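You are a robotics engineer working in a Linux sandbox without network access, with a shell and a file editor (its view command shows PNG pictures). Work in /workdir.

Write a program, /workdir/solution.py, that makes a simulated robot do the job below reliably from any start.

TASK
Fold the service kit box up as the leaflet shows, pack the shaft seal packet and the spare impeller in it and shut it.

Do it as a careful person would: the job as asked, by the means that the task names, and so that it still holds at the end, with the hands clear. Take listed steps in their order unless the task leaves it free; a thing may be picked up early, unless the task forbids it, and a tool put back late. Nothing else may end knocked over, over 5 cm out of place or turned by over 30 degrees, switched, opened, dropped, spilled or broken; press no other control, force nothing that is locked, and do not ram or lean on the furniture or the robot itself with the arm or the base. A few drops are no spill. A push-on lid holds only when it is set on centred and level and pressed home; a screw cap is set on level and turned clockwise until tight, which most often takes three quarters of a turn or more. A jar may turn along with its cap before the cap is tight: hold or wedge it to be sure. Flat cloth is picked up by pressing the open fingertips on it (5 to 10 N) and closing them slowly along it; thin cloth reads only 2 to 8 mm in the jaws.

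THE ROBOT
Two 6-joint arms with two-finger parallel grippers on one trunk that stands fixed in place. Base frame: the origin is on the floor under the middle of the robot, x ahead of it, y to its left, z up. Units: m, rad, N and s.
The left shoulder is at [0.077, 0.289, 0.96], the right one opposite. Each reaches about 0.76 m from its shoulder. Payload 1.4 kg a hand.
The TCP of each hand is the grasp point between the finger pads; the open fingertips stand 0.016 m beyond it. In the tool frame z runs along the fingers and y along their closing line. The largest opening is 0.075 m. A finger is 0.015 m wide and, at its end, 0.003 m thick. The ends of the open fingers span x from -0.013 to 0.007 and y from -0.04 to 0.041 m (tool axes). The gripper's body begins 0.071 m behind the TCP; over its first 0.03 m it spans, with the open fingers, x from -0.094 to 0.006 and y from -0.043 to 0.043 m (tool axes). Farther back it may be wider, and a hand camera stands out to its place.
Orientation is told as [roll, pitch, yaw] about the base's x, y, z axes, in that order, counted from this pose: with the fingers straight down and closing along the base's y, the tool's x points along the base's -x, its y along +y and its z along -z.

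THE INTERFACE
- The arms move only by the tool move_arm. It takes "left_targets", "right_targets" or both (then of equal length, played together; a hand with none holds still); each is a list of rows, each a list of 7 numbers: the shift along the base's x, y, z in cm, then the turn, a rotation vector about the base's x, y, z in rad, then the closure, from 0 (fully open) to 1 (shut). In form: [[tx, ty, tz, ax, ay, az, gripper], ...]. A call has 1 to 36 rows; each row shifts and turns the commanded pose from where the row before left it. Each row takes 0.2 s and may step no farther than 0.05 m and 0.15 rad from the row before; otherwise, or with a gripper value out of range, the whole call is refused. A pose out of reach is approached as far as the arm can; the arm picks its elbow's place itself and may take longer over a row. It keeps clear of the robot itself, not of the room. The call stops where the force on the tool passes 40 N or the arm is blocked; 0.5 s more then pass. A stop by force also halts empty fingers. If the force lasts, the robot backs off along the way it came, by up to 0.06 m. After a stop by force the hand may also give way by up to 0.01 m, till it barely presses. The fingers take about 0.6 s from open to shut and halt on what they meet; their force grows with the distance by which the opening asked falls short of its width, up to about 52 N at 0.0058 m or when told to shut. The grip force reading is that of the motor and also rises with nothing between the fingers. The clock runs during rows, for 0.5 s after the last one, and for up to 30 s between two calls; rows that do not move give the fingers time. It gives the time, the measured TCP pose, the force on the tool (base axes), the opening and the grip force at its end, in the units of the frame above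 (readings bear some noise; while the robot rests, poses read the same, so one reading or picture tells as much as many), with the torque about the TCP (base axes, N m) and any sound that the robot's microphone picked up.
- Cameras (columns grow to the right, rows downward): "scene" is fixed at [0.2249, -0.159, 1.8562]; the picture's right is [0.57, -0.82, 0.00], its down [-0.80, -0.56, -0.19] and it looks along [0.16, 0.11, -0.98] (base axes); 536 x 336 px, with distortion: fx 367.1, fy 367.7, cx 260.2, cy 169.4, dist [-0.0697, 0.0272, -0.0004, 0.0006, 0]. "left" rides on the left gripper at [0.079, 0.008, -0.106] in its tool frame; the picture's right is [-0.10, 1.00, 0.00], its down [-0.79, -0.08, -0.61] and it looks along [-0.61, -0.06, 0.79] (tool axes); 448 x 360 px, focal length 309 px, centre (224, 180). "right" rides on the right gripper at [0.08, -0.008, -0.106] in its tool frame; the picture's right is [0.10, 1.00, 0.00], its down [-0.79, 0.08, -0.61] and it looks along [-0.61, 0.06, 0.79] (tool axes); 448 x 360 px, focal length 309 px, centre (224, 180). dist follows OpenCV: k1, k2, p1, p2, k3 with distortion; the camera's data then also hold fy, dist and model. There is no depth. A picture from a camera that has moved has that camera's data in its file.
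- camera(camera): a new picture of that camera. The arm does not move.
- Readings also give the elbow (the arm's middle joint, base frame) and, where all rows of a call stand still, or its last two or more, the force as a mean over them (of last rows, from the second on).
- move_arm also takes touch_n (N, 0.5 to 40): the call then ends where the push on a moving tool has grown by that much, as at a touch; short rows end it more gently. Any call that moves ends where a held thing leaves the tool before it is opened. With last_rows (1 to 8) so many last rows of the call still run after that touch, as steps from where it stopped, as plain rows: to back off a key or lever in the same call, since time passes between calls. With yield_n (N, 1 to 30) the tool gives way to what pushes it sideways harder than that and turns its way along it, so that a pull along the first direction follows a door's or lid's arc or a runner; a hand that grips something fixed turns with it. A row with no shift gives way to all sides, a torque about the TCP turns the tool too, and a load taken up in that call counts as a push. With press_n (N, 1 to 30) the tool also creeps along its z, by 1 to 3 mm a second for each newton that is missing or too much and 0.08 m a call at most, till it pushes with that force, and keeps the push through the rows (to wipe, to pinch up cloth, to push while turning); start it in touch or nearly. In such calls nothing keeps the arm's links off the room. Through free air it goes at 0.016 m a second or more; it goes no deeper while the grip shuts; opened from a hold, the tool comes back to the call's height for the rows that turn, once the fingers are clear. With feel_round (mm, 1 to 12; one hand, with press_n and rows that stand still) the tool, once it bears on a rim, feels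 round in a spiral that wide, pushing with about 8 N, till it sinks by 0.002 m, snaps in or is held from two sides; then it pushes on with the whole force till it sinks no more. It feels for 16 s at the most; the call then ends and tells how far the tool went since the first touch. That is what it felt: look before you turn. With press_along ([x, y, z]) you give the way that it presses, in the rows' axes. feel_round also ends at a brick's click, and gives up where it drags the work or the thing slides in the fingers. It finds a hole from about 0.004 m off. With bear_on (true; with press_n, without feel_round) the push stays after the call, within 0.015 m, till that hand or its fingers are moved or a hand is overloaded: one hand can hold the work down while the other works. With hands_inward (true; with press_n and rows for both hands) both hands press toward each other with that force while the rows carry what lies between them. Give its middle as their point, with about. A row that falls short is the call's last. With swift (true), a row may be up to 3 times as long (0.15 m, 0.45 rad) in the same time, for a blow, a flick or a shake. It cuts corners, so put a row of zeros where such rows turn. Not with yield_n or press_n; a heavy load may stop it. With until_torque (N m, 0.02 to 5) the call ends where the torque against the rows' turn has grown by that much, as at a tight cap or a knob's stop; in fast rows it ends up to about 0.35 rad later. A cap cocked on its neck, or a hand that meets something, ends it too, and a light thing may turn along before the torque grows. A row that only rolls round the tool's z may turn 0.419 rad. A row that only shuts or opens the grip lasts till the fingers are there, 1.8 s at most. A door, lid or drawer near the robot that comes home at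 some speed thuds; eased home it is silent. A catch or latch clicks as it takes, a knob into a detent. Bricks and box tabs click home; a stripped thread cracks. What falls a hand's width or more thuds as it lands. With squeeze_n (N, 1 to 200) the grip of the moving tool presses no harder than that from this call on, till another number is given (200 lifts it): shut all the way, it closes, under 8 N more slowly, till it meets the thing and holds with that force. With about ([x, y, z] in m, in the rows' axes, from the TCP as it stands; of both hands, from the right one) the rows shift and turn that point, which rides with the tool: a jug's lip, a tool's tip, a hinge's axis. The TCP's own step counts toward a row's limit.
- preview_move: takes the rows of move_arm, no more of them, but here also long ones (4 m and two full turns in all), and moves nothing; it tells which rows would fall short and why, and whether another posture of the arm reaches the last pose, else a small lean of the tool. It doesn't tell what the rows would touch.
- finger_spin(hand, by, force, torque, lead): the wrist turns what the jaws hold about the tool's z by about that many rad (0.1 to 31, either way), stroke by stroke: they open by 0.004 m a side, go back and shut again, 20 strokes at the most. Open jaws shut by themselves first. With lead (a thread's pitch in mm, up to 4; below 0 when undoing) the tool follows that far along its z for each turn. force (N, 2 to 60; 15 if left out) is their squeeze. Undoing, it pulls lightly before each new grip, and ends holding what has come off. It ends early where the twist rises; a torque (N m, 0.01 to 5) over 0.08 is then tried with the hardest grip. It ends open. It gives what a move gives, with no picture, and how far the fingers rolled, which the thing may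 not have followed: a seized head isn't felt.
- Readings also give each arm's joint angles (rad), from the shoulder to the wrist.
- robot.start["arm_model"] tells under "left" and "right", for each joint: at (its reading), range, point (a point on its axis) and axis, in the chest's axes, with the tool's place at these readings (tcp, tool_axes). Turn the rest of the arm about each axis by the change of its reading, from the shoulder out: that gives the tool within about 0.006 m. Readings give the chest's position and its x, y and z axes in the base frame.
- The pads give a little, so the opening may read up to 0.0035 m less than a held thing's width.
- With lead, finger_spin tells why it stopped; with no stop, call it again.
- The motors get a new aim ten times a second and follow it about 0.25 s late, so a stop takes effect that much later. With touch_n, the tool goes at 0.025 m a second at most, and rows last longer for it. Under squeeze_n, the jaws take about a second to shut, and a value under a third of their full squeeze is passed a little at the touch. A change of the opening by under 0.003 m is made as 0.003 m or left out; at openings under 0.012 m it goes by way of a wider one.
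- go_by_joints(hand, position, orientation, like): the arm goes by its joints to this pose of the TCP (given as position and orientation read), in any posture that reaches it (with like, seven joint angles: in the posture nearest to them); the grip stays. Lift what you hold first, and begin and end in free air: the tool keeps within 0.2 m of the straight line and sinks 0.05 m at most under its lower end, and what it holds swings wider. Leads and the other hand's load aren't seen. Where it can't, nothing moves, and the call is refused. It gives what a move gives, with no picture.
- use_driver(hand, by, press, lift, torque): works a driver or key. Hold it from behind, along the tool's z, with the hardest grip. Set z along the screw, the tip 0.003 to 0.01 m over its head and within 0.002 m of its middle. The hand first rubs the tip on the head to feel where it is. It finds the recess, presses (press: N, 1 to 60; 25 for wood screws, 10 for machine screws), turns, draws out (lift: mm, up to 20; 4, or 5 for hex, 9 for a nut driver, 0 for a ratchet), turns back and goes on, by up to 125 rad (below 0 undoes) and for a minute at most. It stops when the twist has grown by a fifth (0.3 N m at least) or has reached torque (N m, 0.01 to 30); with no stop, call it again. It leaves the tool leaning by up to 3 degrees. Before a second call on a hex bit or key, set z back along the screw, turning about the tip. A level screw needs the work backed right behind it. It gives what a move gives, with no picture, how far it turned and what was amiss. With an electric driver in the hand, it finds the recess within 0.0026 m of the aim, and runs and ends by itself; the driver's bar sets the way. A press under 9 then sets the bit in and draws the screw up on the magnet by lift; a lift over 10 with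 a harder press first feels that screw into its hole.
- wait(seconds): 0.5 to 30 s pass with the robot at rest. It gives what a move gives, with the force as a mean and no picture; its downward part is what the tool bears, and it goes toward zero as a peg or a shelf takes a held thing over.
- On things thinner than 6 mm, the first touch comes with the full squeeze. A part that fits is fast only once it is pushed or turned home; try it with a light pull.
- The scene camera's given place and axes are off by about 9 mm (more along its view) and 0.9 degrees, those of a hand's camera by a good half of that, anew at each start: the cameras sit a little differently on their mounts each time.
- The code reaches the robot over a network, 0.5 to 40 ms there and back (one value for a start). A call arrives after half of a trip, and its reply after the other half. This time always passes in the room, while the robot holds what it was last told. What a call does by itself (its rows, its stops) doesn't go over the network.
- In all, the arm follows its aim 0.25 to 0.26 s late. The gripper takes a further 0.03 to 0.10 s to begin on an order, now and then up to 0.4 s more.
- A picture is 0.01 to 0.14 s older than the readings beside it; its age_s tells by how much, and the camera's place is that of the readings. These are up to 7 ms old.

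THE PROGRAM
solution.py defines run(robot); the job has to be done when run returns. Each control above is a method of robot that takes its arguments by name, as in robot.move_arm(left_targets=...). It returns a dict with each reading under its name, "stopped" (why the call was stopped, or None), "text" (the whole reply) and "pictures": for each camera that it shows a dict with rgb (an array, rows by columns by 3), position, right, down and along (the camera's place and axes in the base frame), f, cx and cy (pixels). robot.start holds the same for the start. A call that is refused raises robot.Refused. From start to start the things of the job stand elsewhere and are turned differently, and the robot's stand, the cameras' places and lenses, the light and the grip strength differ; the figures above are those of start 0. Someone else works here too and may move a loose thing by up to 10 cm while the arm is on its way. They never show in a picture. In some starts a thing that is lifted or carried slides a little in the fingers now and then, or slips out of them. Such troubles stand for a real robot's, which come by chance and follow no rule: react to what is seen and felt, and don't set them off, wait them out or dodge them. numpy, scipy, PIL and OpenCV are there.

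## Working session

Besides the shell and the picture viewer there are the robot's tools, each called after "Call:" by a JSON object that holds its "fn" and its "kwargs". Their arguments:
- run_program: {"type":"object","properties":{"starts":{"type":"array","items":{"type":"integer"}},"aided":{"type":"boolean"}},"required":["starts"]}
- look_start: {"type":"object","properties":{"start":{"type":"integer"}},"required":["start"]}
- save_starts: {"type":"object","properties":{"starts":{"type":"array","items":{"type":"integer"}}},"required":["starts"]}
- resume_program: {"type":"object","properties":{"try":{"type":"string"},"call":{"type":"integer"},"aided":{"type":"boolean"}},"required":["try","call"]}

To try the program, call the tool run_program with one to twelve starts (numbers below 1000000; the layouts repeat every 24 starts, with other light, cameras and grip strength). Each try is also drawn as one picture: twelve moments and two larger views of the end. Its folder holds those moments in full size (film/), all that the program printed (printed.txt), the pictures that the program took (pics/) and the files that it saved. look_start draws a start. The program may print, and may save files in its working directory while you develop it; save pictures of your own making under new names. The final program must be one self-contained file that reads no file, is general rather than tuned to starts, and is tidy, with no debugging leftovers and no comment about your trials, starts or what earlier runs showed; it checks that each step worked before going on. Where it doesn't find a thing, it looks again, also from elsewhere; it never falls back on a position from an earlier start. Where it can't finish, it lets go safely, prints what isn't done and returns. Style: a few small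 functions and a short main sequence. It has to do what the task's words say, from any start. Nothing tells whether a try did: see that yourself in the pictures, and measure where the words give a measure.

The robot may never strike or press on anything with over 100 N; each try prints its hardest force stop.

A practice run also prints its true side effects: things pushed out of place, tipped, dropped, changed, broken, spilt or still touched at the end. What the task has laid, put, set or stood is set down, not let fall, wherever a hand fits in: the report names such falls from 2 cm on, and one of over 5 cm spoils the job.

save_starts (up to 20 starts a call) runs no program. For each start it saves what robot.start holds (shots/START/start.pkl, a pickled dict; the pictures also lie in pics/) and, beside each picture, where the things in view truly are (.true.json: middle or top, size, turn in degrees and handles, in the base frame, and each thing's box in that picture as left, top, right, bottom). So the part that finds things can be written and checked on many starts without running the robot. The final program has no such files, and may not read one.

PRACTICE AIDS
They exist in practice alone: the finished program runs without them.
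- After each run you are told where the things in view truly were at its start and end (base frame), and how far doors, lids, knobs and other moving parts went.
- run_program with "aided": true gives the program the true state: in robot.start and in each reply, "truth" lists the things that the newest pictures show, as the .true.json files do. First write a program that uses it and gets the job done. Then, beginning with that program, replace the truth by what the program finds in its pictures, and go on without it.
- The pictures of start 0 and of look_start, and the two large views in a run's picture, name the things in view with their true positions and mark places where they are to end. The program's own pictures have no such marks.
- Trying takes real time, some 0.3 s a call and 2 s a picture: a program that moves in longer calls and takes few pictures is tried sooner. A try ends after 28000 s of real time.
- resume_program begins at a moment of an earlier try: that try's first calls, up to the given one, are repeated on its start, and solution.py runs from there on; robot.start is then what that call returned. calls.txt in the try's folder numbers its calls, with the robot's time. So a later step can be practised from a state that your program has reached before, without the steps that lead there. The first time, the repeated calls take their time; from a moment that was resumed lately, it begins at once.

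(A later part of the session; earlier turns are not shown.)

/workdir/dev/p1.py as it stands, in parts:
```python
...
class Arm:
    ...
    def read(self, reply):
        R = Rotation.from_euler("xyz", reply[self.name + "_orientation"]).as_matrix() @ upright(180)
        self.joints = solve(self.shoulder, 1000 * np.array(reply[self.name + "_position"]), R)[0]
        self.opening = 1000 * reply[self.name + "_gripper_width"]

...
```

```bash
cd /workdir && cat > dev/t55.py <<'E'
import sys,glob,re
tag=sys.argv[1]; prev={'flap':'bm','wm':'flap','wp':'wm','sm':'room','sp':'sm','front':'ep'}[tag]
for b in sys.argv[2:]:
  for d in sorted(glob.glob(f'/workdir/runs/{b}_*')):
    t=open(d+'/log.txt').read()
    if '== '+prev not in t: continue
    s=t.split('== '+prev+' ')[1].split('== '+tag+' ')[0]; o=''; box=''
    for l in s.split('\n'):
        m=re.search(r'box\[ *(\d+) +(-?\d+) +\d+\] (-?\d+)',l)
        if m: box=','.join(m.groups())
        m=re.search(r'(left|right) (\[.*?\] )?\((.*?)\) hold \[ *(\S+) +(\S+)',l)
        if m: o+=f"\n   {box} {m.group(1)[0]} {m.group(3).replace(' ','')} h{m.group(4)}{m.group(5)} :"
        m=re.search(r'at edge .:(\S+) P(\S+)',l)
        if m: e=m.group(1).split(',')[1 if tag in('flap','front') else 0]+'/'+m.group(1).split(',')[2]+' '+m.group(2).replace('-0','0')
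        m=re.search(r'lifted (-?\d+) (-?\d+)',l)
        if m: o+=f" [{e}>{m.group(1)}]"
    print(d.split('/')[-1].replace('start',''),o[1:190])
E
python dev/t55.py flap 119 121 124
```

```text
119_0    413,53,25 l 0,180,6,-28 h-40.165. : [313/2 0,-5,-7>44] [313/2 0,-5,-7>44] [313/2 0,-5,-7>44]
119_1    416,55,26 l 0,180,6,-28 h-40.165. : [314/1 0,-6,-7>12] [316/1 0,-6,-5>37] [316/1 0,-6,-5>37] [316/1 0,-6,-5>37]
119_12    413,56,26 l 0,180,6,-28 h-40.165. : [314/-0 0,-5,-4>43] [314/-0 0,-5,-4>43] [314/-0 0,-5,-4>43]
119_13    394,43,29 l 0,180,6,-28 h-40.165. : [315/-0 0,-6,-4>15] [315/-0 -1,-6,-6>29] [307/0 0,-4,-7>21] [313/0 0,-5,-6>17] [293/1 0,-2,-5>21] [306/0 0,-4,-7>14]
   402,49,31 l 0,180,6,-28 h-40.1
119_16    411,63,29 l 0,180,6,-28 h-40.165. : [318/2 -1,-7,-7>40] [318/2 -1,-7,-7>40] [318/2 -1,-7,-7>40]
119_17    418,67,26 l 0,180,6,-28 h-40.165. : [314/1 0,-6,-5>43] [314/1 0,-6,-5>43] [314/1 0,-6,-5>43]
119_18    413,50,25 l 0,180,6,-28 h-40.165. : [314/1 0,-6,-5>44] [314/1 0,-6,-5>44] [314/1 0,-6,-5>44]
119_19    458,29,23 l 0,180,6,-28 h-40.165. : [314/0 0,-6,-5>43] [314/0 0,-6,-5>42] [314/0 0,-6,-5>42]
119_2    489,-16,23 l 0,180,6,-28 h-40.165. : [314/0 0,-6,-7>43] [314/0 0,-6,-7>43] [314/0 0,-6,-7>43]
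119_4    410,49,28 l 0,180,6,-28 h-40.165. : [314/1 0,-6,-7>12] [314/1 0,-6,-6>8] [311/1 0,-5,-7>10] [311/1 0,-5,-5>7] [311/1 -1,-5,-7>11] [314/1 0,-6,-6>7]
   405,41,25 l 0,180,6,-28 h-40.165. :
119_5    410,49,26 l 0,180,6,-28 h-40.165. : [314/1 0,-6,-5>43] [314/1 0,-6,-5>43] [314/1 0,-6,-5>43]
121_30    419,62,27 l 0,180,6,-28 h-40.165. : [314/1 0,-6,-6>13] [313/1 0,-5,-6>8] [312/1 0,-5,-7>11] [312/1 0,-5,-6>8] [314/1 0,-6,-7>12] [314/1 0,-5,-5>10]
   417,58,25 l 0,180,6,-28 h-40.165. :
121_31    480,57,29 l 0,180,6,-28 h-40.165. : [314/-1 0,-6,-7>8] [311/-1 0,-5,-6>5] [311/-1 0,-5,-6>7] [310/-1 0,-5,-8>4] [309/-0 -1,-5,-6>7] [316/-1 0,-6,-6>5]
   475,48,25 l 0,180,6,-28 h-40.165
121_32    418,67,28 l 0,180,6,-28 h-40.165. : [314/1 0,-6,-6>42]
121_33    399,47,27 l 0,180,6,-28 h-40.165. : [314/1 0,-6,-5>43]
121_35    429,-48,36 l 0,180,12,-28 h-40.165. : [313/2 -1,-6,-7>45]
121_38    407,68,27 l 0,180,6,-28 h-40.165. : [314/0 0,-6,-5>43]
121_46    409,62,28 l 0,180,6,-28 h-40.165. : [317/1 -1,-6,-6>42]
121_47    472,35,26 l 0,180,6,-28 h-40.165. : [314/1 0,-6,-5>43]
124_51    418,68,29 l 0,180,6,-28 h-40.165. : [315/0 0,-6,-5>13] [313/0 0,-5,-6>40]
124_54    421,62,27 l 0,180,6,-28 h-40.165. : [317/1 0,-6,-5>13] [315/1 0,-6,-5>40]
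124_55    479,51,28 l 0,180,6,-28 h-40.165. : [313/-1 0,-6,-4>11] [309/-1 0,-5,-3>24]
   476,45,26 l 0,180,6,-28 h-40.165. :
124_56    414,64,28 l 0,180,6,-28 h-40.165. : [315/1 0,-6,-6>42]
124_57    394,36,27 l 0,180,6,-28 h-40.165. : [318/1 -1,-7,-8>40]
124_59    430,-44,36 l 0,180,12,-28 h-40.165. : [314/2 -1,-6,-6>45]
124_62    406,63,27 l 0,180,6,-28 h-40.165. : [314/0 0,-6,-4>43]
124_63    467,33,26 l 0,180,6,-28 h-40.165. : [314/-0 0,-5,-4>43]
124_68    493,-44,22 l 0,180,6,-28 h-40.165. : [313/-0 0,-5,-4>43]
124_69    407,71,27 l 0,180,6,-28 h-40.165. : [315/1 0,-6,-5>12] [314/0 0,-5,-7>8] [314/0 0,-6,-6>10] [314/0 0,-5,-6>8] [314/0 0,-5,-6>11] [313/0 0,-5,-6>7]
   406,68,26 l 0,180,6,-28 h-40.165. : 
124_70    402,65,28 l 0,180,6,-28 h-40.165. : [315/-0 0,-6,-5>43]
```

```bash
cd /workdir && sed -i 's/o\[1:190\]/o[1:1500]/; s/m=re.search(r.at edge .:(\\S+) P(\\S+).,l)/m=re.search(r"at edge .:(\\S+) P(\\S+)",l)/' dev/t55.py && sed -i "s/m=re.search(r'lifted (-?\\\\d+) (-?\\\\d+)',l)/m=re.search(r'^\\\\d+ lifted (-?\\\\d+) (-?\\\\d+)',l); f=re.search(r' fl=(\\\\d+)',l)/; s/>{m.group(1)}\]\"/>{m.group(1)}{' f'+f.group(1) if f else ''}]\"/" dev/t55.py && python dev/t55.py flap 119 121 124 | grep -A4 -E "^(119_13|119_4|121_30|121_31|124_69)" | cut -c1-250
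```

```text
119_13    394,43,29 l 0,180,6,-28 h-40.165. : [315/-0 0,-6,-4>15 f9] [315/-0 -1,-6,-6>29 f64] [307/0 0,-4,-7>21 f85] [313/0 0,-5,-6>17 f84] [293/1 0,-2,-5>21 f99] [306/0 0,-4,-7>14 f92]
   402,49,31 l 0,180,6,-28 h-40.165. :
119_16    411,63,29 l 0,180,6,-28 h-40.165. : [318/2 -1,-7,-7>40 f34] [318/2 -1,-7,-7>40 f35] [318/2 -1,-7,-7>40]
119_17    418,67,26 l 0,180,6,-28 h-40.165. : [314/1 0,-6,-5>43 f40] [314/1 0,-6,-5>43] [314/1 0,-6,-5>43]
119_18    413,50,25 l 0,180,6,-28 h-40.165. : [314/1 0,-6,-5>44 f39] [314/1 0,-6,-5>44] [314/1 0,-6,-5>44]
--
119_4    410,49,28 l 0,180,6,-28 h-40.165. : [314/1 0,-6,-7>12] [314/1 0,-6,-6>8] [311/1 0,-5,-7>10] [311/1 0,-5,-5>7] [311/1 -1,-5,-7>11] [314/1 0,-6,-6>7]
   405,41,25 l 0,180,6,-28 h-40.165. : [314/1 0,-6,-6>12 f4] [315/1 0,-6,-4>39 f44] [315/1 0,-6,-4>39] [315/1 0,-6,-4>39]
119_5    410,49,26 l 0,180,6,-28 h-40.165. : [314/1 0,-6,-5>43 f39] [314/1 0,-6,-5>43] [314/1 0,-6,-5>43]
121_30    419,62,27 l 0,180,6,-28 h-40.165. : [314/1 0,-6,-6>13] [313/1 0,-5,-6>8] [312/1 0,-5,-7>11] [312/1 0,-5,-6>8] [314/1 0,-6,-7>12] [314/1 0,-5,-5>10]
   417,58,25 l 0,180,6,-28 h-40.165. : [314/1 0,-6,-6>41 f36]
121_31    480,57,29 l 0,180,6,-28 h-40.165. : [314/-1 0,-6,-7>8] [311/-1 0,-5,-6>5] [311/-1 0,-5,-6>7] [310/-1 0,-5,-8>4] [309/-0 -1,-5,-6>7] [316/-1 0,-6,-6>5]
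   475,48,25 l 0,180,6,-28 h-40.165. : [313/-0 -1,-6,-7>10 f9] [310/-1 0,-5,-6>23 f79]
   470,40,22 l 0,180,6,-28 h-40.165. :
121_32    418,67,28 l 0,180,6,-28 h-40.165. : [314/1 0,-6,-6>42 f37]
121_33    399,47,27 l 0,180,6,-28 h-40.165. : [314/1 0,-6,-5>43 f39]
--
124_69    407,71,27 l 0,180,6,-28 h-40.165. : [315/1 0,-6,-5>12] [314/0 0,-5,-7>8] [314/0 0,-6,-6>10] [314/0 0,-5,-6>8] [314/0 0,-5,-6>11] [313/0 0,-5,-6>7]
   406,68,26 l 0,180,6,-28 h-40.165. : [314/1 0,-5,-7>11] [315/0 0,-6,-5>8] [314/1 0,-6,-6>10] [313/1 0,-5,-5>8] [319/1 0,-7,-6>11] [314/1 0,-5,-6>8]
   403,64,24 l 0,180,6,-28 h-40.165. :
   412,67,28 l 0,180,0,-28 h-40.165. : [319/-0 0,-6,-5>15 f3] [318/-0 0,-6,-3>38 f40]
124_70    402,65,28 l 0,180,6,-28 h-40.165. : [315/-0 0,-6,-5>43 f40]
```

```bash
cd /workdir; ls; wc -l dev/p*.py | grep -v _1; cat dev/p3.py
```

```text
dev
pics
runs
shots
solution.py
start0
   534 dev/p1.py
   155 dev/p1b.py
   248 dev/p2.py
   705 dev/p3.py
   485 dev/p3_071.py
   531 dev/p3_073.py
   237 dev/p3_old.py
   309 dev/p3_pinch.py
   236 dev/p3_pump.py
   280 dev/p3_two.py
   289 dev/p4.py
   186 dev/p5.py
   251 dev/p6.py
    73 dev/plan.py
 10547 total
from p2 import *
from collections import namedtuple
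from itertools import product
from scipy.spatial.distance import cdist
HOLD = 18
MOST_GIVE = 118.0
SHUT = 1.0

# ---------------------------------------------------------------- choosing postures

READY = {"left": vec(245, 420, 930), "right": vec(300, -330, 930)}


def rate(rig, name, tips, axes, force, opening=OPEN):
    """How well an arm follows each path (1 is comfortable, below 0 impossible), and where its balls pass.

    The robot's own guards watch the commanded posture, which a press leads far beyond the true one: both count.
    """
    shoulder = rig.arms[name].shoulder
    joints, margin = rig.joints_for(name, tips, axes)
    tcp, R, joint_axes, points = chain(shoulder, joints)
    lever = np.cross(joint_axes, (tcp + R @ TIP)[..., None, :] - points)
    lag = np.sum(lever * (force @ rig.axes.T)[..., None, :], -1) / STIFFNESS
    lag /= np.maximum(np.linalg.norm(np.sum(lever * lag[..., None], -2), axis=-1, keepdims=True) / MOST_GIVE, 1)
    margin = np.min([margin, 0.03 + np.minimum(joints + lag - JOINT_LOW, JOINT_HIGH - joints - lag).min(-1),
                     5 * (0.25 - np.abs(lag).max(-1))], 0)
    joints = np.concatenate([joints, joints + lag], -2)
    balls = balls_of(shoulder, joints, np.tile(np.broadcast_to(opening, len(force)), 2)[:, None, None])
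    camera = balls[..., :margin.shape[-1], 6, 2].min(-1) - TABLE - 45
    worst = np.min([margin.min(-1) / 0.15, rig.room(balls).min(-1) / 20, camera / 20], 0)
    return np.minimum(worst, 1) - 0.1 * np.abs(joints[..., 5]).max(-1), balls


def clearance(points, tips, axes, opening):
    """Distance from a hand in each pose to the nearest of the points."""
    local = np.einsum("...ki,...ij->...kj", points - tips[..., None, :], axes)
    x, y, back = local[..., 0], np.abs(local[..., 1]) - opening / 2, -local[..., 2]
    fingers = np.max([-back, x - 7, (-x - 6 - 1.1 * back) / 1.5, -x - 96, (y - 3 - 0.5 * back) / 1.1, y - 58], 0)
    return np.minimum(fingers, np.linalg.norm(local + TIP - BALLS[6], axis=-1) - 35).min(-1)


def postures(leans, step):
    """Tool axes with the fingers leaning in all directions and the camera on all sides, and their lean."""
    choices = list(product(leans, range(0, 360, step), range(0, 360, step)))
    return np.array([leaning(toward, lean) @ upright(side) for lean, toward, side in choices]), np.array(choices)[:, 0]


def level_postures(leans, step):
    """Tool axes with both fingertips at one height, and their lean."""
    choices = list(product(leans, range(0, 360, step)))
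    return np.array([leaning(side, lean) @ upright(side) for lean, side in choices]), np.abs(choices)[:, 0]


def panel_frame(rig, name, **angles):
    """Rotation and shift of a panel in the box frame, with some creases set to other angles."""
    values = [angles.get(n, rig.belief.angle(n)) for n in NAMES]
    rotations, shifts = fold_up(np.zeros(3), 0, values)[:2]
    return (rotations, shifts) if name is None else (rotations[NAMES.index(name)], shifts[NAMES.index(name)])


def raised_card(rig, *states, skip=None):
    """Outline points of the card that stand above the table, now and in the states to come."""
    points, kept = [], np.array(NAMES)[EDGE_PANEL] != skip
    for angles in ({},) + states:
        rotations, shifts = panel_frame(rig, None, **angles)
        points.append((np.einsum("nij,nj->ni", rotations[EDGE_PANEL], EDGE_POINT) + shifts[EDGE_PANEL])[kept][::3])
    points = np.concatenate(points)
    return np.r_[points[points[:, 2] > 12], [-1000 * Z]]


# ways for one hand to keep the box still: fingertip places, tool axes, costs, the downward force, and the jaws' opening
Holds = namedtuple("Holds", "tips axes cost press opening")


def pins(rig, places, *states, opening=OPEN):
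    """The fingertips press the card down: apart, they keep it from turning too; shut, they need less room."""
    axes, lean = level_postures(range(-36, 37, 12), 15) if opening == OPEN else postures((10, 22, 34), 30)
    tips, axes, lean = np.repeat(places, len(axes), 0), np.tile(axes, (len(places), 1, 1)), np.tile(lean, len(places))
    room = clearance(raised_card(rig, *states), tips, axes, opening)
    return Holds(tips + 6 * np.abs(axes[:, 2, :1]) * Z, axes, lean / 150 + np.maximum(1.5 - room / 6, 0), HOLD, opening)


def grips(rig, panels=("side+", "side-"), press=0, *states):
    """The jaws take a raised side wall or wing from above."""
    tips, axes, cost = [], [], []
    for panel in panels:
        card, flap = raised_card(rig, *states, skip=panel), FLAPS[panel]
        for slide, side, lean in product(np.linspace(-1.2, 1.2, 6) * flap.slides[-1], (90, 270), range(-30, 41, 10)):
            tips.append(flap.crease + slide * Y + (flap.length - 27) * Z)
            axes.append(leaning(side, -lean) @ upright(side))
            cost.append(abs(lean) / 150 + max(2 - clearance(card, tips[-1], axes[-1], 50) / 5, 0))
    return Holds(np.array(tips), np.array(axes), np.array(cost), press, 0)


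def hold_cost(rig, holds):
    """The holds' own costs, and those of pressing where the table does not back the card."""
    spread = holds.opening / 2 * holds.axes[:, :, 1]
    return holds.cost + holds.press / 300 * (rig.overhang(holds.tips + spread) + rig.overhang(holds.tips - spread))


def best_of(scores, places, count):
    """The highest scores in each neighbourhood of places."""
    group = np.unique(np.round(places / 20), axis=0, return_inverse=True)[1].ravel()
    order = np.argsort(-scores)
    return np.concatenate([order[group[order] == g][:count] for g in range(group.max() + 1)])


def gaps(postures, path):
    """For each posture of one arm, the least distance from it to the other arm along a path."""
    distance = cdist(postures.reshape(-1, 3), path.reshape(-1, 3)).reshape(len(postures), len(RADII), -1, len(RADII))
    return (distance.min(2) - RADII - RADII[:, None]).min((1, 2))


def share_out(rig, tips, axes, force, opening, cost, holds):
    """Pick the working hand and one of its paths, and the other hand's hold."""
    best = (-np.inf,)
    for name in HANDS:
        work, a = rate(rig, name, tips, axes, force, opening)
        hold, b = rate(rig, other(name), holds.tips[:, None] + [0 * Z, 70 * Z], np.stack([holds.axes] * 2, 1),
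                       np.array([-holds.press * Z, 0 * Z]), vec(holds.opening, OPEN))
        work, hold = work - cost, hold - rig.vary(hold_cost(rig, holds))
        shortlist = best_of(hold, holds.tips, 30)
        for i in sorted(best_of(work, tips[:, 1], 20), key=lambda i: -work[i]):
            twist = np.abs(np.cross(tips[i] - holds.tips[shortlist, None], force)[..., 2]).max(-1) * (holds.opening > 0)
            total = work[i] + hold[shortlist] - np.maximum(twist - 75 - 3 * holds.opening, 0) / 200
            j, total = shortlist[total > best[0]], total[total > best[0]]
            if len(j):
                gap = np.minimum(*(gaps(b[j, 2 * k], half) for k, half in enumerate(np.split(a[i], 2))))
                total += np.interp(gap, (-100, 23, 40), (-12.6, -0.3, 0))
                k = total.argmax()
                best = max(best, (total[k], name, i, j[k]))
    print("share", round(best[0], 2), end=" ")
    return best[1:]


# ---------------------------------------------------------------- holding and moving the box

def lift_off(rig, name):
    """Let go and raise the hand."""
    arm = rig.arms[name]
    if arm.width == 0:
        rig.to(name, force=0 * Z)
        rig.jaws(name, min(arm.opening + 30, OPEN))
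        rig.play(may_slip=True)
    rig.to(name, force=0 * Z)
    arm.point = TIP
    p = rig.at(name, commanded=True)[0]
    rig.to(name, p + max(np.clip(150 - p[2], 0, 30), 90 - p[2]) * Z, speed=100)


def withdraw(rig, *names):
    """Take the hands to their own sides."""
    for name in names:
        if np.linalg.norm(rig.arms[name].pose()[0] - READY[name]) > 25:
            lift_off(rig, name)
            rig.travel(name, rig.local(READY[name]), rig.axes.T @ leaning(0, 15) @ upright(180), width=OPEN)
            rig.play(may_slip=True)
        if name in rig.adrift:
            rig.resync(name)


def hover(rig, name, tip, axes, width=OPEN):
    rig.arms[name].point = TIP
    rig.travel(name, tip, axes, width)
    rig.stay(name)
    rig.play()


def peer(rig, place, distance, sides, hands=HANDS):
    """Hover near a place, with a camera on one of its sides and turned toward it. Returns the hand."""
    choices = list(product(sides, (0, 12, 24)))
    tips = np.array([place + distance * heading(side) for side, _ in choices])
    axes = np.array([leaning(side, -lean) @ upright(side) for side, lean in choices])
    scores = []
    for name in hands:
        score, balls = rate(rig, name, tips[:, None], axes[:, None], np.zeros((1, 3)))
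        gap = gaps(balls[:, 0], rig.arms[other(name)].balls())
        scores.append(score + np.minimum(gap / 10 - 3, 0) - np.array(choices)[:, 1] / 100)
    hand, i = np.unravel_index(rig.vary(np.array(scores)).argmax(), np.shape(scores))
    print("peer", hands[hand], round(scores[hand][i], 2), np.array(choices[i]))
    hover(rig, hands[hand], tips[i], axes[i])
    return hands[hand]


def approach(rig, name, tip, axes):
    """Hover at a place in the box frame and see exactly where the box is, from elsewhere if need be."""
    origin, inward = rig.origin, (rig.local(rig.arms[name].shoulder) - tip) * [1, 1, 0]
    for view in range(3):
        if view < 2:
            hover(rig, name, tip + view * (70 * Z + max(1 - 440 / np.linalg.norm(inward), 0) * inward), axes)
        else:
            peer(rig, vec(0, 30, 170), 60, range(0, 360, 30), (name,))
        if rig.look(name) > 0.55:
            break
    else:
        raise Stuck("the box's outline is not to be seen")
    if np.linalg.norm(rig.origin - origin) > 35:
        raise Stuck("the box is not where it was")
    if view:
        hover(rig, name, tip, axes)


def take_hold(rig, name, holds, j):
    place = holds.tips[j]
    approach(rig, name, place + 80 * Z, holds.axes[j])
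    if holds.opening == 0:
        rig.to(name, place + 45 * Z, width=50, speed=100)
        rig.to(name, place)
        rig.play()
        if not nip(rig, name, 25):
            raise Stuck("a wall was missed")
    else:
        rig.jaws(name, holds.opening)
        rig.to(name, place + 14 * Z, speed=100)
        rig.to(name, place, speed=25)
    rig.to(name, force=-min(holds.press, MOST_GIVE / rig.arms[name].give(Z)) * Z)
    rig.play()
    rig.debug("hold", name)


def find_box_again(rig):
    belief = rig.belief
    place, yaw, agrees = rig.overview("scene").find_box(belief.origin, belief.x[3] + np.arange(-40, 41, 2), belief.angles, 160)
    print("again", place, yaw, round(agrees, 2))
    if agrees > 0.7 and np.linalg.norm((vec(*place[:2], yaw) - belief.pose) / POSE_SCALE) > 2:
        belief.place_box(place, yaw)
        rig.use_box_frame()
    belief.loosen(6, 2)


def way_to(rig, pose):
    """The shift in the box frame and the turn that lead to a pose."""
    return rig.local(vec(*pose[:2], rig.origin[2])), pose[2] - rig.belief.x[3]


def slide_box(rig, pose, holds):
    """Take the box by a wall and slide it over the table to a pose, or as far toward it as one hand can go."""
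    stages, best = [(0, 70), (0, 0), (0.5, 0), (1, 0), (1, 70)], (-np.inf,)
    for share, name in product((1, 0.7, 0.5, 0.3), HANDS):
        shift, twist = (share * part for part in way_to(rig, pose))
        tips = np.stack([holds.tips @ turn(Z, u * twist).T + u * shift + up * Z for u, up in stages], 1)
        axes = np.stack([turn(Z, u * twist) @ holds.axes for u, _ in stages], 1)
        score = rate(rig, name, tips, axes, np.zeros((5, 3)))[0] - rig.vary(holds.cost) + share / 2
        if score.max() > best[0]:
            best = score.max(), name, score.argmax(), shift, twist, tips
    _, name, j, shift, twist, tips = best
    print("slide", name, round(best[0], 2), holds.tips[j], shift, round(twist))
    take_hold(rig, name, holds, j)
    p0, R0 = rig.at(name)
    count = int(max(np.linalg.norm(tips[j, 3] - tips[j, 1]) / 10, abs(twist) / 3)) + 1
    for u in np.arange(1, count + 1) / count:
        T = turn(Z, u * twist)
        rig.to(name, T @ holds.tips[j] + u * shift + 2 * Z, T @ holds.axes[j])
    rig.stay(name)
    rig.play()
    rig.debug("slid", name)
    p1, R1 = rig.at(name)
    turned = logm(R1 @ R0.T)[2] / DEG
    rig.belief.x[:2] += (rig.axes @ (p1 - turn(Z, turned) @ p0))[:2]
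    rig.belief.x[3] += turned
    rig.belief.loosen(8, 4)
    rig.use_box_frame()
    lift_off(rig, name)
    rig.to(name, rig.at(name, commanded=True)[0] + 25 * Z, width=OPEN)
    rig.stay(name, 3)
    rig.play()
    rig.look(name)
    withdraw(rig, name)


DRAG_PLACES = np.array([[x, y, CARD] for x in (-60, 0, 60) for y in (-160, -105, -50, 0, 50, 105, 160, 240)]
                       + [[x, y, CARD] for x in (-112, 112) for y in (-50, 0, 50)])


def drag_blank(rig, pose, press=9):
    """Slide and turn the flat blank under the fingertips of both hands."""
    shift, twist = way_to(rig, pose)

    def moved(places, u):
        return places @ turn(Z, u * twist).T + u * shift

    stages = [(0, 70), (0, 0), (0.5, 0), (1, 0), (1, 70)]
    axes, lean = postures((5, 15, 25), 45)
    tips = np.stack([moved(DRAG_PLACES, u) + up * Z for u, up in stages], 1)
    force = np.array([-press * Z * (up == 0) for _, up in stages])
    scores, balls, picks = [], [], []
    for name in HANDS:
        score, passed = rate(rig, name, np.repeat(tips[:, None], len(axes), 1),
                             np.broadcast_to(axes[:, None], (len(tips), len(axes), 5, 3, 3)), force, 0)
        picks.append((score - lean / 100).argmax(1))
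        scores.append(rig.vary((score - lean / 100).max(1)) - rig.overhang(tips).max(1) / 8)
        balls.append(passed[np.arange(len(tips)), picks[-1]])
    gap = (np.linalg.norm(balls[0][:, None, :, :, None] - balls[1][:, :, None], axis=-1) - RADII - RADII[:, None]).min((2, 3, 4))
    total = (scores[0][:, None] + scores[1] + np.minimum(gap / 12 - 3, 0)
             + np.minimum(cdist(DRAG_PLACES, DRAG_PLACES) / 300, 1))
    pair = np.unravel_index(total.argmax(), total.shape)
    print("drag", total[pair], DRAG_PLACES[list(pair)].ravel(), gap[pair])
    places = dict(zip(HANDS, DRAG_PLACES[list(pair)]))
    for name, i, pick in zip(HANDS, pair, picks):
        approach(rig, name, places[name] + 70 * Z, axes[pick[i]])
    for name, place in places.items():
        rig.to(name, place + 14 * Z, width=1)
        rig.to(name, place, speed=25)
        rig.to(name, force=-press * Z)
    rig.play()
    before = np.array([rig.at(name)[0] for name in HANDS])
    count = int(max(np.linalg.norm(moved(p, 1) - p) for p in before) / 10) + 1
< truncated lines 330-410 >
...belief.angle(panel)


def sweep(rig, routes, rows_held=15, repeats=2):
    """Lead each hand through its stations.

    A soft arm only keeps to its path if it is led by the card's resistance, so that push is corrected on the way.
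    """
    more = {name: np.zeros(3) for name in routes}
    for k, stations in enumerate(zip(*(route + route[-1:] * repeats for route in routes.values()))):
        for name, s in zip(routes, stations):
            rig.arms[name].point = s.point
            rig.to(name, s.place, s.axes, s.force + more[name], s.opening, speed=40)
            rig.stay(name)
        rig.play(may_slip=True)
        for name, s in zip(routes, stations):
            error = (s.place - rig.at(name)[0]) * (k > 0)
            more[name] += error / vec(11, 11, 8) if s.normal is None else error @ s.normal * s.normal / 10
            more[name] *= min(1, 3 / max(np.linalg.norm(more[name]), 1e-6))
            rig.debug(f"swept {s.place} {more[name]}", name)
    rig.stay(name, rows_held)
    rig.play()
    rig.debug("held", name)


def slack_start(stations):
    return [stations[0]._replace(force=0 * Z)] + stations[1:]


def back_off(rig, name, stations):
    for s in stations[::-1]:
        rig.arms[name].point = s.point
        rig.to(name, s.place, s.axes, 0 * Z, s.opening)


def set_after(held):
    """The angle to which a crease springs back."""
    return 0.635 * held - 6


def jaws_across(out, side, lean, tilt):
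    """Tool axes with the jaws closing across a crease; the fingers lean along it and tilt toward the free edge."""
    along = np.cross(out, Z)
    return turn(along, tilt) @ turn(out, lean) @ upright(bearing(along) + side)


def finger(out, axes, opening):
    """The fingertip that lies farther along `out`, in the tool frame."""
    return TIP + np.sign(out @ axes[:, 1]) * opening / 2 * Y


# a point on its crease, the direction to its free edge, its length, the force that bends it there, places along it,
# and the angle at which it rests
Flap = namedtuple("Flap", "crease out length bend slides rest", defaults=[0])
FLAPS = {"flap": Flap(FLAP * Y, Y, 44.7, 4.2, (-35, 0, 35)), "front": Flap(-END * Y, -Y, 109.2, 2.3, (-12, 0, 12))}
for _m, _tag in ((1, "+"), (-1, "-")):
    FLAPS["side" + _tag] = Flap(_m * SIDE * X, _m * X, 53.5, 3.7, (-40, -20, 0, 20, 40))
    FLAPS["wing" + _tag] = Flap(_m * WING * X + 215 * Y, _m * X, 45.5, 3.7, (-20, -8, 4))
EDGE_PUSH, CARRIED = 8.3, 0.72


def hook_choices(flap):
    """Places along the crease, sides for the camera, leans and tilts, with their costs."""
    choices = list(product(flap.slides, (0, 180), range(-24, 25, 6), (-8, -18, -28)))
    return choices, [(lean / 35) ** 2 + abs(slide) / 300 + tilt / 100 for slide, _, lean, tilt in choices]


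def hook_route(flap, angles, slide, side, lean, tilt):
    """The outer finger at the flat flap's edge, and then behind the flap at each of the angles."""
    crease, out, length, bend, _, rest = flap
    crease = crease + slide * np.abs(np.cross(out, Z)) + 6 * abs(np.sin(lean * DEG)) * Z
    axes = jaws_across(out, side, lean, -7)
    stations = [Station(crease + length * out, axes, OPEN, finger(out, axes, OPEN), -out, -3 * Z - EDGE_PUSH * out)]
    for angle in angles:
        now, opening = np.interp(angle, (70, 125), (-7, tilt)), np.interp(angle, (60, 100), (OPEN, 26))
        T, axes = turn(np.cross(out, Z), angle), jaws_across(out, side, lean, now)
        overlap = np.interp(angle, (35, 55, 85, 100, 135), (11, 8, 13, 13, 9))
        place = T @ (length * out - CARD / 2 * Z - overlap * turn(np.cross(out, Z), max(90 - angle + now, 0)) @ out)
        place[2] = max(2, place[2] + CARD / 2)
        push = bend * np.clip((angle - rest) / (0.575 * rest + 10), 0, 1)
        stations.append(Station(crease + place, axes, opening, finger(out, axes, opening), T @ Z if angle < 50 else None,
                                push * T @ (Z - np.interp(angle, (35, 70), (1, 0)) * out)))
    return stations


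def lift_edge(rig, name, flap, edge, axes, effort):
    """Press a finger's pad against a flat flap's edge and carry the edge up by friction.

    Returns how far from the crease the finger ends: one that has slipped over the edge is much nearer.
    """
    holder, out = other(name), flap.out
    held, press = rig.arms[holder].force @ rig.axes, effort * min(EDGE_PUSH, 3.2 * flap.bend)
    rig.to(name, edge + 9 * out + 16 * Z, axes, speed=100)
    rig.stay(name)
    rig.to(name, edge + 9 * out, speed=25)
    rig.to(name, force=-4 * Z)
    rig.to(name, edge, force=-4 * Z - 6 * out, speed=15)
    rig.to(holder, force=held + 2 * out)
    rig.stay(name, 2)
    rig.play()
    rig.debug("at edge", name)
    crease = rig.at(name)[0] * [1, 1, 0] + edge[2] * Z - flap.length * out
    rig.to(name, force=-2 * Z - press * out)
    rig.to(holder, force=held + (press - 4.5) * out)
    for angle in np.r_[0:18:2, 18:40:3]:
        T = turn(np.cross(out, Z), angle)
        rig.to(name, crease + flap.length * T @ out, force=T @ (flap.bend * min(0.08 + angle / 16.5, 1) * Z - press * out))
    rig.stay(name, 2)
    rig.play()
    along, short = (rig.at(name)[0] - crease) @ T @ np.stack([out, -Z], 1)
    rig.debug(f"lifted {along:.0f} {short:.0f}", name)
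    if along > CARRIED * flap.length:
        if short > 10:
            rig.to(name, force=rig.arms[name].force @ rig.axes + min((short - 5) / 9, 1.3) * T @ Z)
            rig.play()
        rig.call("wait", seconds=2.5)
        rig.debug("dwelt", name)
    rig.to(name, force=np.zeros(3))
    rig.to(holder, force=held)
    rig.to(name, crease + (flap.length + 12) * out + 38 * Z)
    return along


def lift_flap(rig, name, flap, choice):
    """Raise a flap's edge far enough for a finger to get behind it, and put the finger there."""
    edge, = hook_route(flap, (), *choice)
    rig.arms[name].point = edge.point
    if flap.rest > 8:
        rig.to(name, edge.place + 12 * flap.out + 75 * Z)
    else:
        for tilt, effort in ((-7, 1.04), (-4, 1.11), (-8, 1.11), (-5, 1.16), (-10, 1.16), (-7, 1.22)):
            along = lift_edge(rig, name, flap, edge.place, jaws_across(flap.out, *choice[1:3], tilt), effort)
            if along > min(CARRIED * flap.length, flap.length - 26):
                break
        if along <= CARRIED * flap.length:
            raise Stuck("a flap could not be lifted")
    rig.to(name, edge.place + 12 * flap.out + 2 * Z, edge.axes)
    rig.play()
    rig.debug("released", name)


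def bear_down(rig, name, station, depth):
    """Press ever harder till the finger has sunk by the given depth, and hold it there."""
    way = unit(station.force / np.linalg.norm(station.force) - Z)
    rig.to(name, force=8 * way)
    rig.stay(name, 3)
    rig.play()
    start, force, sunk = rig.at(name)[0], 8, 0
    for _ in range(25):
        force = np.clip(force + np.clip((depth - sunk) / 4, -1, 1.5), 8, 20)
        rig.to(name, start + sunk * unit(station.force), force=force * way)
        rig.stay(name)
        rig.play()
        sunk = (rig.at(name)[0] - start) @ unit(station.force)
        rig.debug(f"bear {force:.1f} {sunk:.1f}", name)
        if sunk > depth - 1:
            break
    rig.to(name, force=(force - 3) * way)
    rig.stay(name, 15)
    rig.play()
    rig.debug("held", name)


def fold_flap(rig, panel, holds, over, least):
    """Lift a flap's edge, hook the finger behind it, carry it past upright and hold it till the crease has set."""
    children = [child for child in NAMES if PANELS[child][0] == panel]
    if rig.retries:
        for child in children:
            rig.belief.expect(child, rig.belief.angle(child), 18)
        if review(rig, panel) > least + 2:
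            return
    flap = FLAPS[panel]._replace(rest=max(rig.belief.angle(panel), 0))
    choices, cost = hook_choices(flap)
    name, choice = team_up(rig, choices, lambda *c: hook_route(flap, (60, min(100, over), over), *c), cost, holds)
    lift_flap(rig, name, flap, choice)
    for child in children:
        rig.belief.expect(child, -28 if "ear" in child else 24, 10)
    if panel.startswith(("side", "wing")):
        stations = hook_route(flap, np.linspace(15, 138, 13), *choice)[1:]
        sweep(rig, {name: slack_start(stations)}, 0)
        bear_down(rig, name, stations[-1], (10.5 if "side" in panel else 5) + 4 * (flap.rest > 70))
    else:
        flap = flap._replace(length=min(flap.length, 97))
        stations = hook_route(flap, np.arange(over, 10, -11)[::-1], *choice)[1:]
        sweep(rig, {name: slack_start(stations)})
    back_off(rig, name, stations[5:])
    inspect(rig, name, panel, set_after(over), least)


BASE_PLACES = np.array([[x, y, CARD] for x in range(-40, 41, 20) for y in range(-60, 61, 20)])
LID_PLACES = np.array([[x, y, CARD] for x in range(-60, 61, 20) for y in (165, 185, 205, 220, 235)])
WING_HOLDS = np.array([[x, y, CARD] for x in (10, -10, -30) for y in (197, 215, 233)])


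def nip(rig, name, squeeze=20):
    """Shut the jaws and tell whether they hold a single sheet of card."""
    rig.jaws(name, 0)
    rig.play(squeeze_n=squeeze)
    rig.debug("nipped", name)
    return 1 < rig.arms[name].opening < 4.5


def fold_ear(rig, m, n, holds):
    """Take an ear by its upper edge, swing it in past square and hold it till its crease has set."""
    wall, panel = "side" + "+-"[m < 0], ("front" if n < 0 else "back") + " ear" + "+-"[m < 0]

    def route(side, lean, early, count=5):
        # with the camera ahead, a leaning finger has to keep its back off the side wall
        stations, spot = [], vec(126, EAR + 37, CARD / 2) + max(lean, 0) * (side == 0) * vec(0.2, 0.35, 0)
        for k, angle in enumerate(np.linspace(rig.belief.angle(panel) + early, 148, count)):
            R, t = panel_frame(rig, panel, **{panel: angle, wall: min(rig.belief.angle(wall), 88)})
            toward = bearing(n * R[:, 1])
            stations.append(Station(R @ (spot * [m, n, 1]) + t, leaning(toward, lean) @ upright(toward + side),
                                    0 if k else 60, TIP, None, 0 * Z))
        return stations

    if rig.retries and review(rig, panel) > 85:
        return
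    choices = [choice for choice in product((0, 180), range(-24, 25, 6), (8, 22)) if choice[0] or choice[1] <= 12]
    name, choice = team_up(rig, choices, route, [(lean / 40) ** 2 + early / 200 for _, lean, early in choices], holds)
    first, *stations = route(*choice, 18)
    rig.to(name, first.place + 25 * Z, first.axes, width=66)
    rig.to(name, first.place)
    rig.play()
    if not nip(rig, name):
        raise Stuck("the " + panel + " was missed")
    for s in stations:
        rig.to(name, s.place, s.axes, 0.7 * Z)
    sweep(rig, {name: [stations[-1]._replace(force=0.7 * Z)] * 3}, 30)
    back_off(rig, name, stations[11:])
    inspect(rig, name, panel, set_after(148), 82)


FRONT_HOLDS = np.array([[x, y, CARD] for x in (-25, 0, 25) for y in (15, 30, 45, 55)])
# the angles of the front wall, its top and its inner wall; how far along that one finger pushes; how hard ahead and down
LAY_OVER = [(15, 10, 0, 52, 0, 0), (28, 10, 0, 44, 0, 0), (40, 10, 0, 38, 0.5, 0), (52, 10, 0, 32, 1.5, 0),
            (64, 12, 0, 28, 2, 0), (76, 15, 0, 26, 2.5, 0), (88, 20, 2, 26, 3, 0.5), (90, 32, 5, 26, 3.5, 2),
            (90, 46, 7, 26, 3.5, 3), (90, 60, 8, 26, 3.5, 4), (90, 74, 9, 26, 3.5, 4)]
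# the same, and how far the other finger stands off the upright wall
ROLL_IN = [(90, 78, 9, 26, 2.5, 3, 13), (90, 80, 9, 26, 4.5, 3, 6), (90, 82, 9, 26, 5.5, 3, 0), (90, 84, 9, 26, 5.5, 3, 0),
           (90, 88, 10, 26, 5, 4.5, 0), (90, 90, 14, 28, 4, 5.5, 0), (90, 90, 22, 30, 3, 6, 0), (90, 90, 32, 32, 2, 6, 0),
           (90, 90, 42, 35, 1, 5.5, 0), (90, 90, 50, 39, 0, 5, 0), (90, 90, 57, 43, 0, 4, 0), (90, 90, 62, 46, 0, 3, 0)]


def click_tabs(rig, name):
    """Pinch the rolled wall flat, wring the eased jaws down it till its tabs click, and press its top level."""
    arm = rig.arms[name]
    for squeeze in (15, 35, 45, 55):
        if arm.opening > 10:
            rig.jaws(name, 0)
            rig.stay(name, 5)
            rig.play(may_slip=True, squeeze_n=squeeze)
            rig.debug("pinched", name)
    if arm.opening > 10:
        raise Stuck("the inner wall does not go down")
    arm.point, arm.aim, flat = TIP, arm.joints, arm.opening
    wall, axes = rig.at(name)[0] * [1, 1, 0], rig.at(name)[1]

    def pinch(width):
        rig.to(name, force=0 * Z)
        rig.jaws(name, 13)
        rig.to(name, wall + 16 * Z, axes, force=2 * Z)
        rig.play(may_slip=True, squeeze_n=200)
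        rig.jaws(name, width)
        rig.stay(name, 4)
        rig.play(may_slip=True)
        rig.debug("eased", name)

    for ease in (0.8, 1.1, 0.6, 0.8, 1.4, 0.4):
        if rig.clicks < 2:
            pinch(flat + ease)
            rig.to(name, force=-15 * Z)
            for twist in (7, -7, 7, 0):
                rig.to(name, R=turn(Y, twist) @ axes)
            rig.play(may_slip=True)
            rig.debug("slid", name)
            pinch(flat - 1)
    rig.to(name, force=0 * Z)
    rig.jaws(name, 26)
    rig.play(may_slip=True, squeeze_n=30)
    rig.to(name, wall + 72 * Z)
    rig.jaws(name, 2)
    rig.to(name, wall + 57 * Z + Y, speed=25)
    rig.to(name, force=-16 * Z)
    rig.stay(name, 15)
    rig.play()
    rig.debug("topped", name)
    if rig.clicks < 2:
        raise Stuck("the tabs did not click")


def on_inner_wall(rig, slide, side, lean, front, top, inner, radius, ahead, down, clear=np.inf):
    """The back of one finger on the inner wall, with the other finger before the front wall."""
    R, t = panel_frame(rig, "inner", front=front, top=top, inner=inner)
    place, normal = R @ vec(slide, -136.5 - radius, 0) + t, R[:, 2]
    axes = jaws_across(-Y, side, lean, np.interp(top + inner, (90, 140), (-20, 0)))
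    opening = np.clip(place[1] + END + 6 + clear, 0, 60)
    back = np.array([[0, 0, 0], [0, 3, 0], [0, 7.5, -13]]) * [1, np.sign(axes[1, 1]), 1] @ axes.T
    return Station(place - (back @ normal).max() * normal, axes, opening, finger(Y, axes, opening), None, vec(0, ahead, -down))


def roll_front(rig, holds):
    """Push the front wall upright, roll its inner wall over the ears and squeeze the two together till the tabs click."""
    def route(slide, side, lean, steps=(LAY_OVER[0], LAY_OVER[6], ROLL_IN[4], ROLL_IN[-1])):
        return [on_inner_wall(rig, slide, side, lean, *step) for step in steps]

    choices = list(product((-15, 0, 15), (0, 180), range(-24, 25, 6)))
    name, choice = team_up(rig, choices, route, [(lean / 35) ** 2 + abs(slide) / 300 for slide, _, lean in choices], holds)
    rig.jaws(name, 60)
    rig.to(other(name), force=rig.arms[other(name)].force @ rig.axes - 2 * Y)
    sweep(rig, {name: route(*choice, LAY_OVER)}, 0, 0)
    sweep(rig, {name: route(*choice, ROLL_IN)}, 2)
    for panel in ("top", "inner"):
        rig.belief.expect(panel, 90, 20)
    rig.belief.expect("front", 90, 5)
    click_tabs(rig, name)
    withdraw(rig, name, other(name))
```

```bash
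cd /workdir; sed -n 328,412p dev/p3.py
```

```text
    withdraw(rig, *HANDS)


# ---------------------------------------------------------------- folding

# where a point of the hand is to be, the tool axes, the jaws' opening, that point, the way it pushes, and its force
Station = namedtuple("Station", "place axes opening point normal force")


def team_up(rig, choices, route, cost, holds):
    """Hold the box with one hand and bring the other over the start of the best route. Returns hand and choice."""
    def above(station):
        return station._replace(place=station.place * [1, 1, 0] + max(80, station.place[2] + 40) * Z, opening=OPEN, force=0 * Z)

    routes = [[above(r[0]), *r, above(r[-2])] for r in (route(*choice) for choice in choices)]
    tips = np.array([[s.place + s.axes @ (TIP - s.point) for s in r] for r in routes])
    axes = np.array([[s.axes for s in r] for r in routes])
    name, i, j = share_out(rig, tips, axes, np.array([s.force for s in routes[0]]),
                           np.array([s.opening for s in routes[0]]), rig.vary(cost), holds)
    print(name, choices[i], "hold", holds.tips[j], holds.axes[j, :, 2] * 10, holds.axes[j, :, 0] * 10)
    take_hold(rig, other(name), holds, j)
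    rig.belief.loosen(2, 1.5)
    approach(rig, name, tips[i, 0], axes[i, 0])
    rig.vantage = tips[i, -1], axes[i, -1]
    return name, choices[i]


def measure(rig, name, panel):
    """Read a crease's angle in this hand's picture."""
    picture = rig.picture(name)
    rig.belief.loosen(3, 1)
    rig.belief.expect(panel, rig.overview(name, picture).find_angle(rig.belief, panel), 6)
    print("coarse", rig.belief.angle(panel), end=" ")
    rig.look(name, picture)
    print("measure", panel, round(rig.belief.angle(panel)))


def inspect(rig, name, panel, expected, least):
    """Check a crease from above the finished work, and withdraw both hands."""
    rig.belief.expect(panel, expected, 6)
    lift_off(rig, name)
    hover(rig, name, *rig.vantage)
    measure(rig, name, panel)
    withdraw(rig, name, other(name))
    if rig.belief.angle(panel) < least:
        raise Stuck(f"the {panel} does not stay folded")


def review(rig, panel):
    """Look along a crease and return its angle."""
    R, t = panel_frame(rig, panel)
    _, _, axis, outline = PANELS[panel]
    middle, axis = R @ vec(*np.mean(outline, 0), 0) + t, R @ axis
    above = middle * [1, 1, 0] + 140 * Z
    if abs(axis[2]) > 0.7:
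        name = peer(rig, above, 0, range(0, 360, 30))
    else:
        name = peer(rig, above, 125, bearing(axis) + vec(-15, 0, 15, 165, 180, 195))
    measure(rig, name, panel)
    withdraw(rig, name, other(name))
    return rig.belief.angle(panel)


def sweep(rig, routes, rows_held=15, repeats=2):
    """Lead each hand through its stations.

    A soft arm only keeps to its path if it is led by the card's resistance, so that push is corrected on the way.
    """
    more = {name: np.zeros(3) for name in routes}
    for k, stations in enumerate(zip(*(route + route[-1:] * repeats for route in routes.values()))):
        for name, s in zip(routes, stations):
            rig.arms[name].point = s.point
            rig.to(name, s.place, s.axes, s.force + more[name], s.opening, speed=40)
            rig.stay(name)
        rig.play(may_slip=True)
        for name, s in zip(routes, stations):
            error = (s.place - rig.at(name)[0]) * (k > 0)
            more[name] += error / vec(11, 11, 8) if s.normal is None else error @ s.normal * s.normal / 10
            more[name] *= min(1, 3 / max(np.linalg.norm(more[name]), 1e-6))
            rig.debug(f"swept {s.place} {more[name]}", name)
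    rig.stay(name, rows_held)
    rig.play()
    rig.debug("held", name)
```

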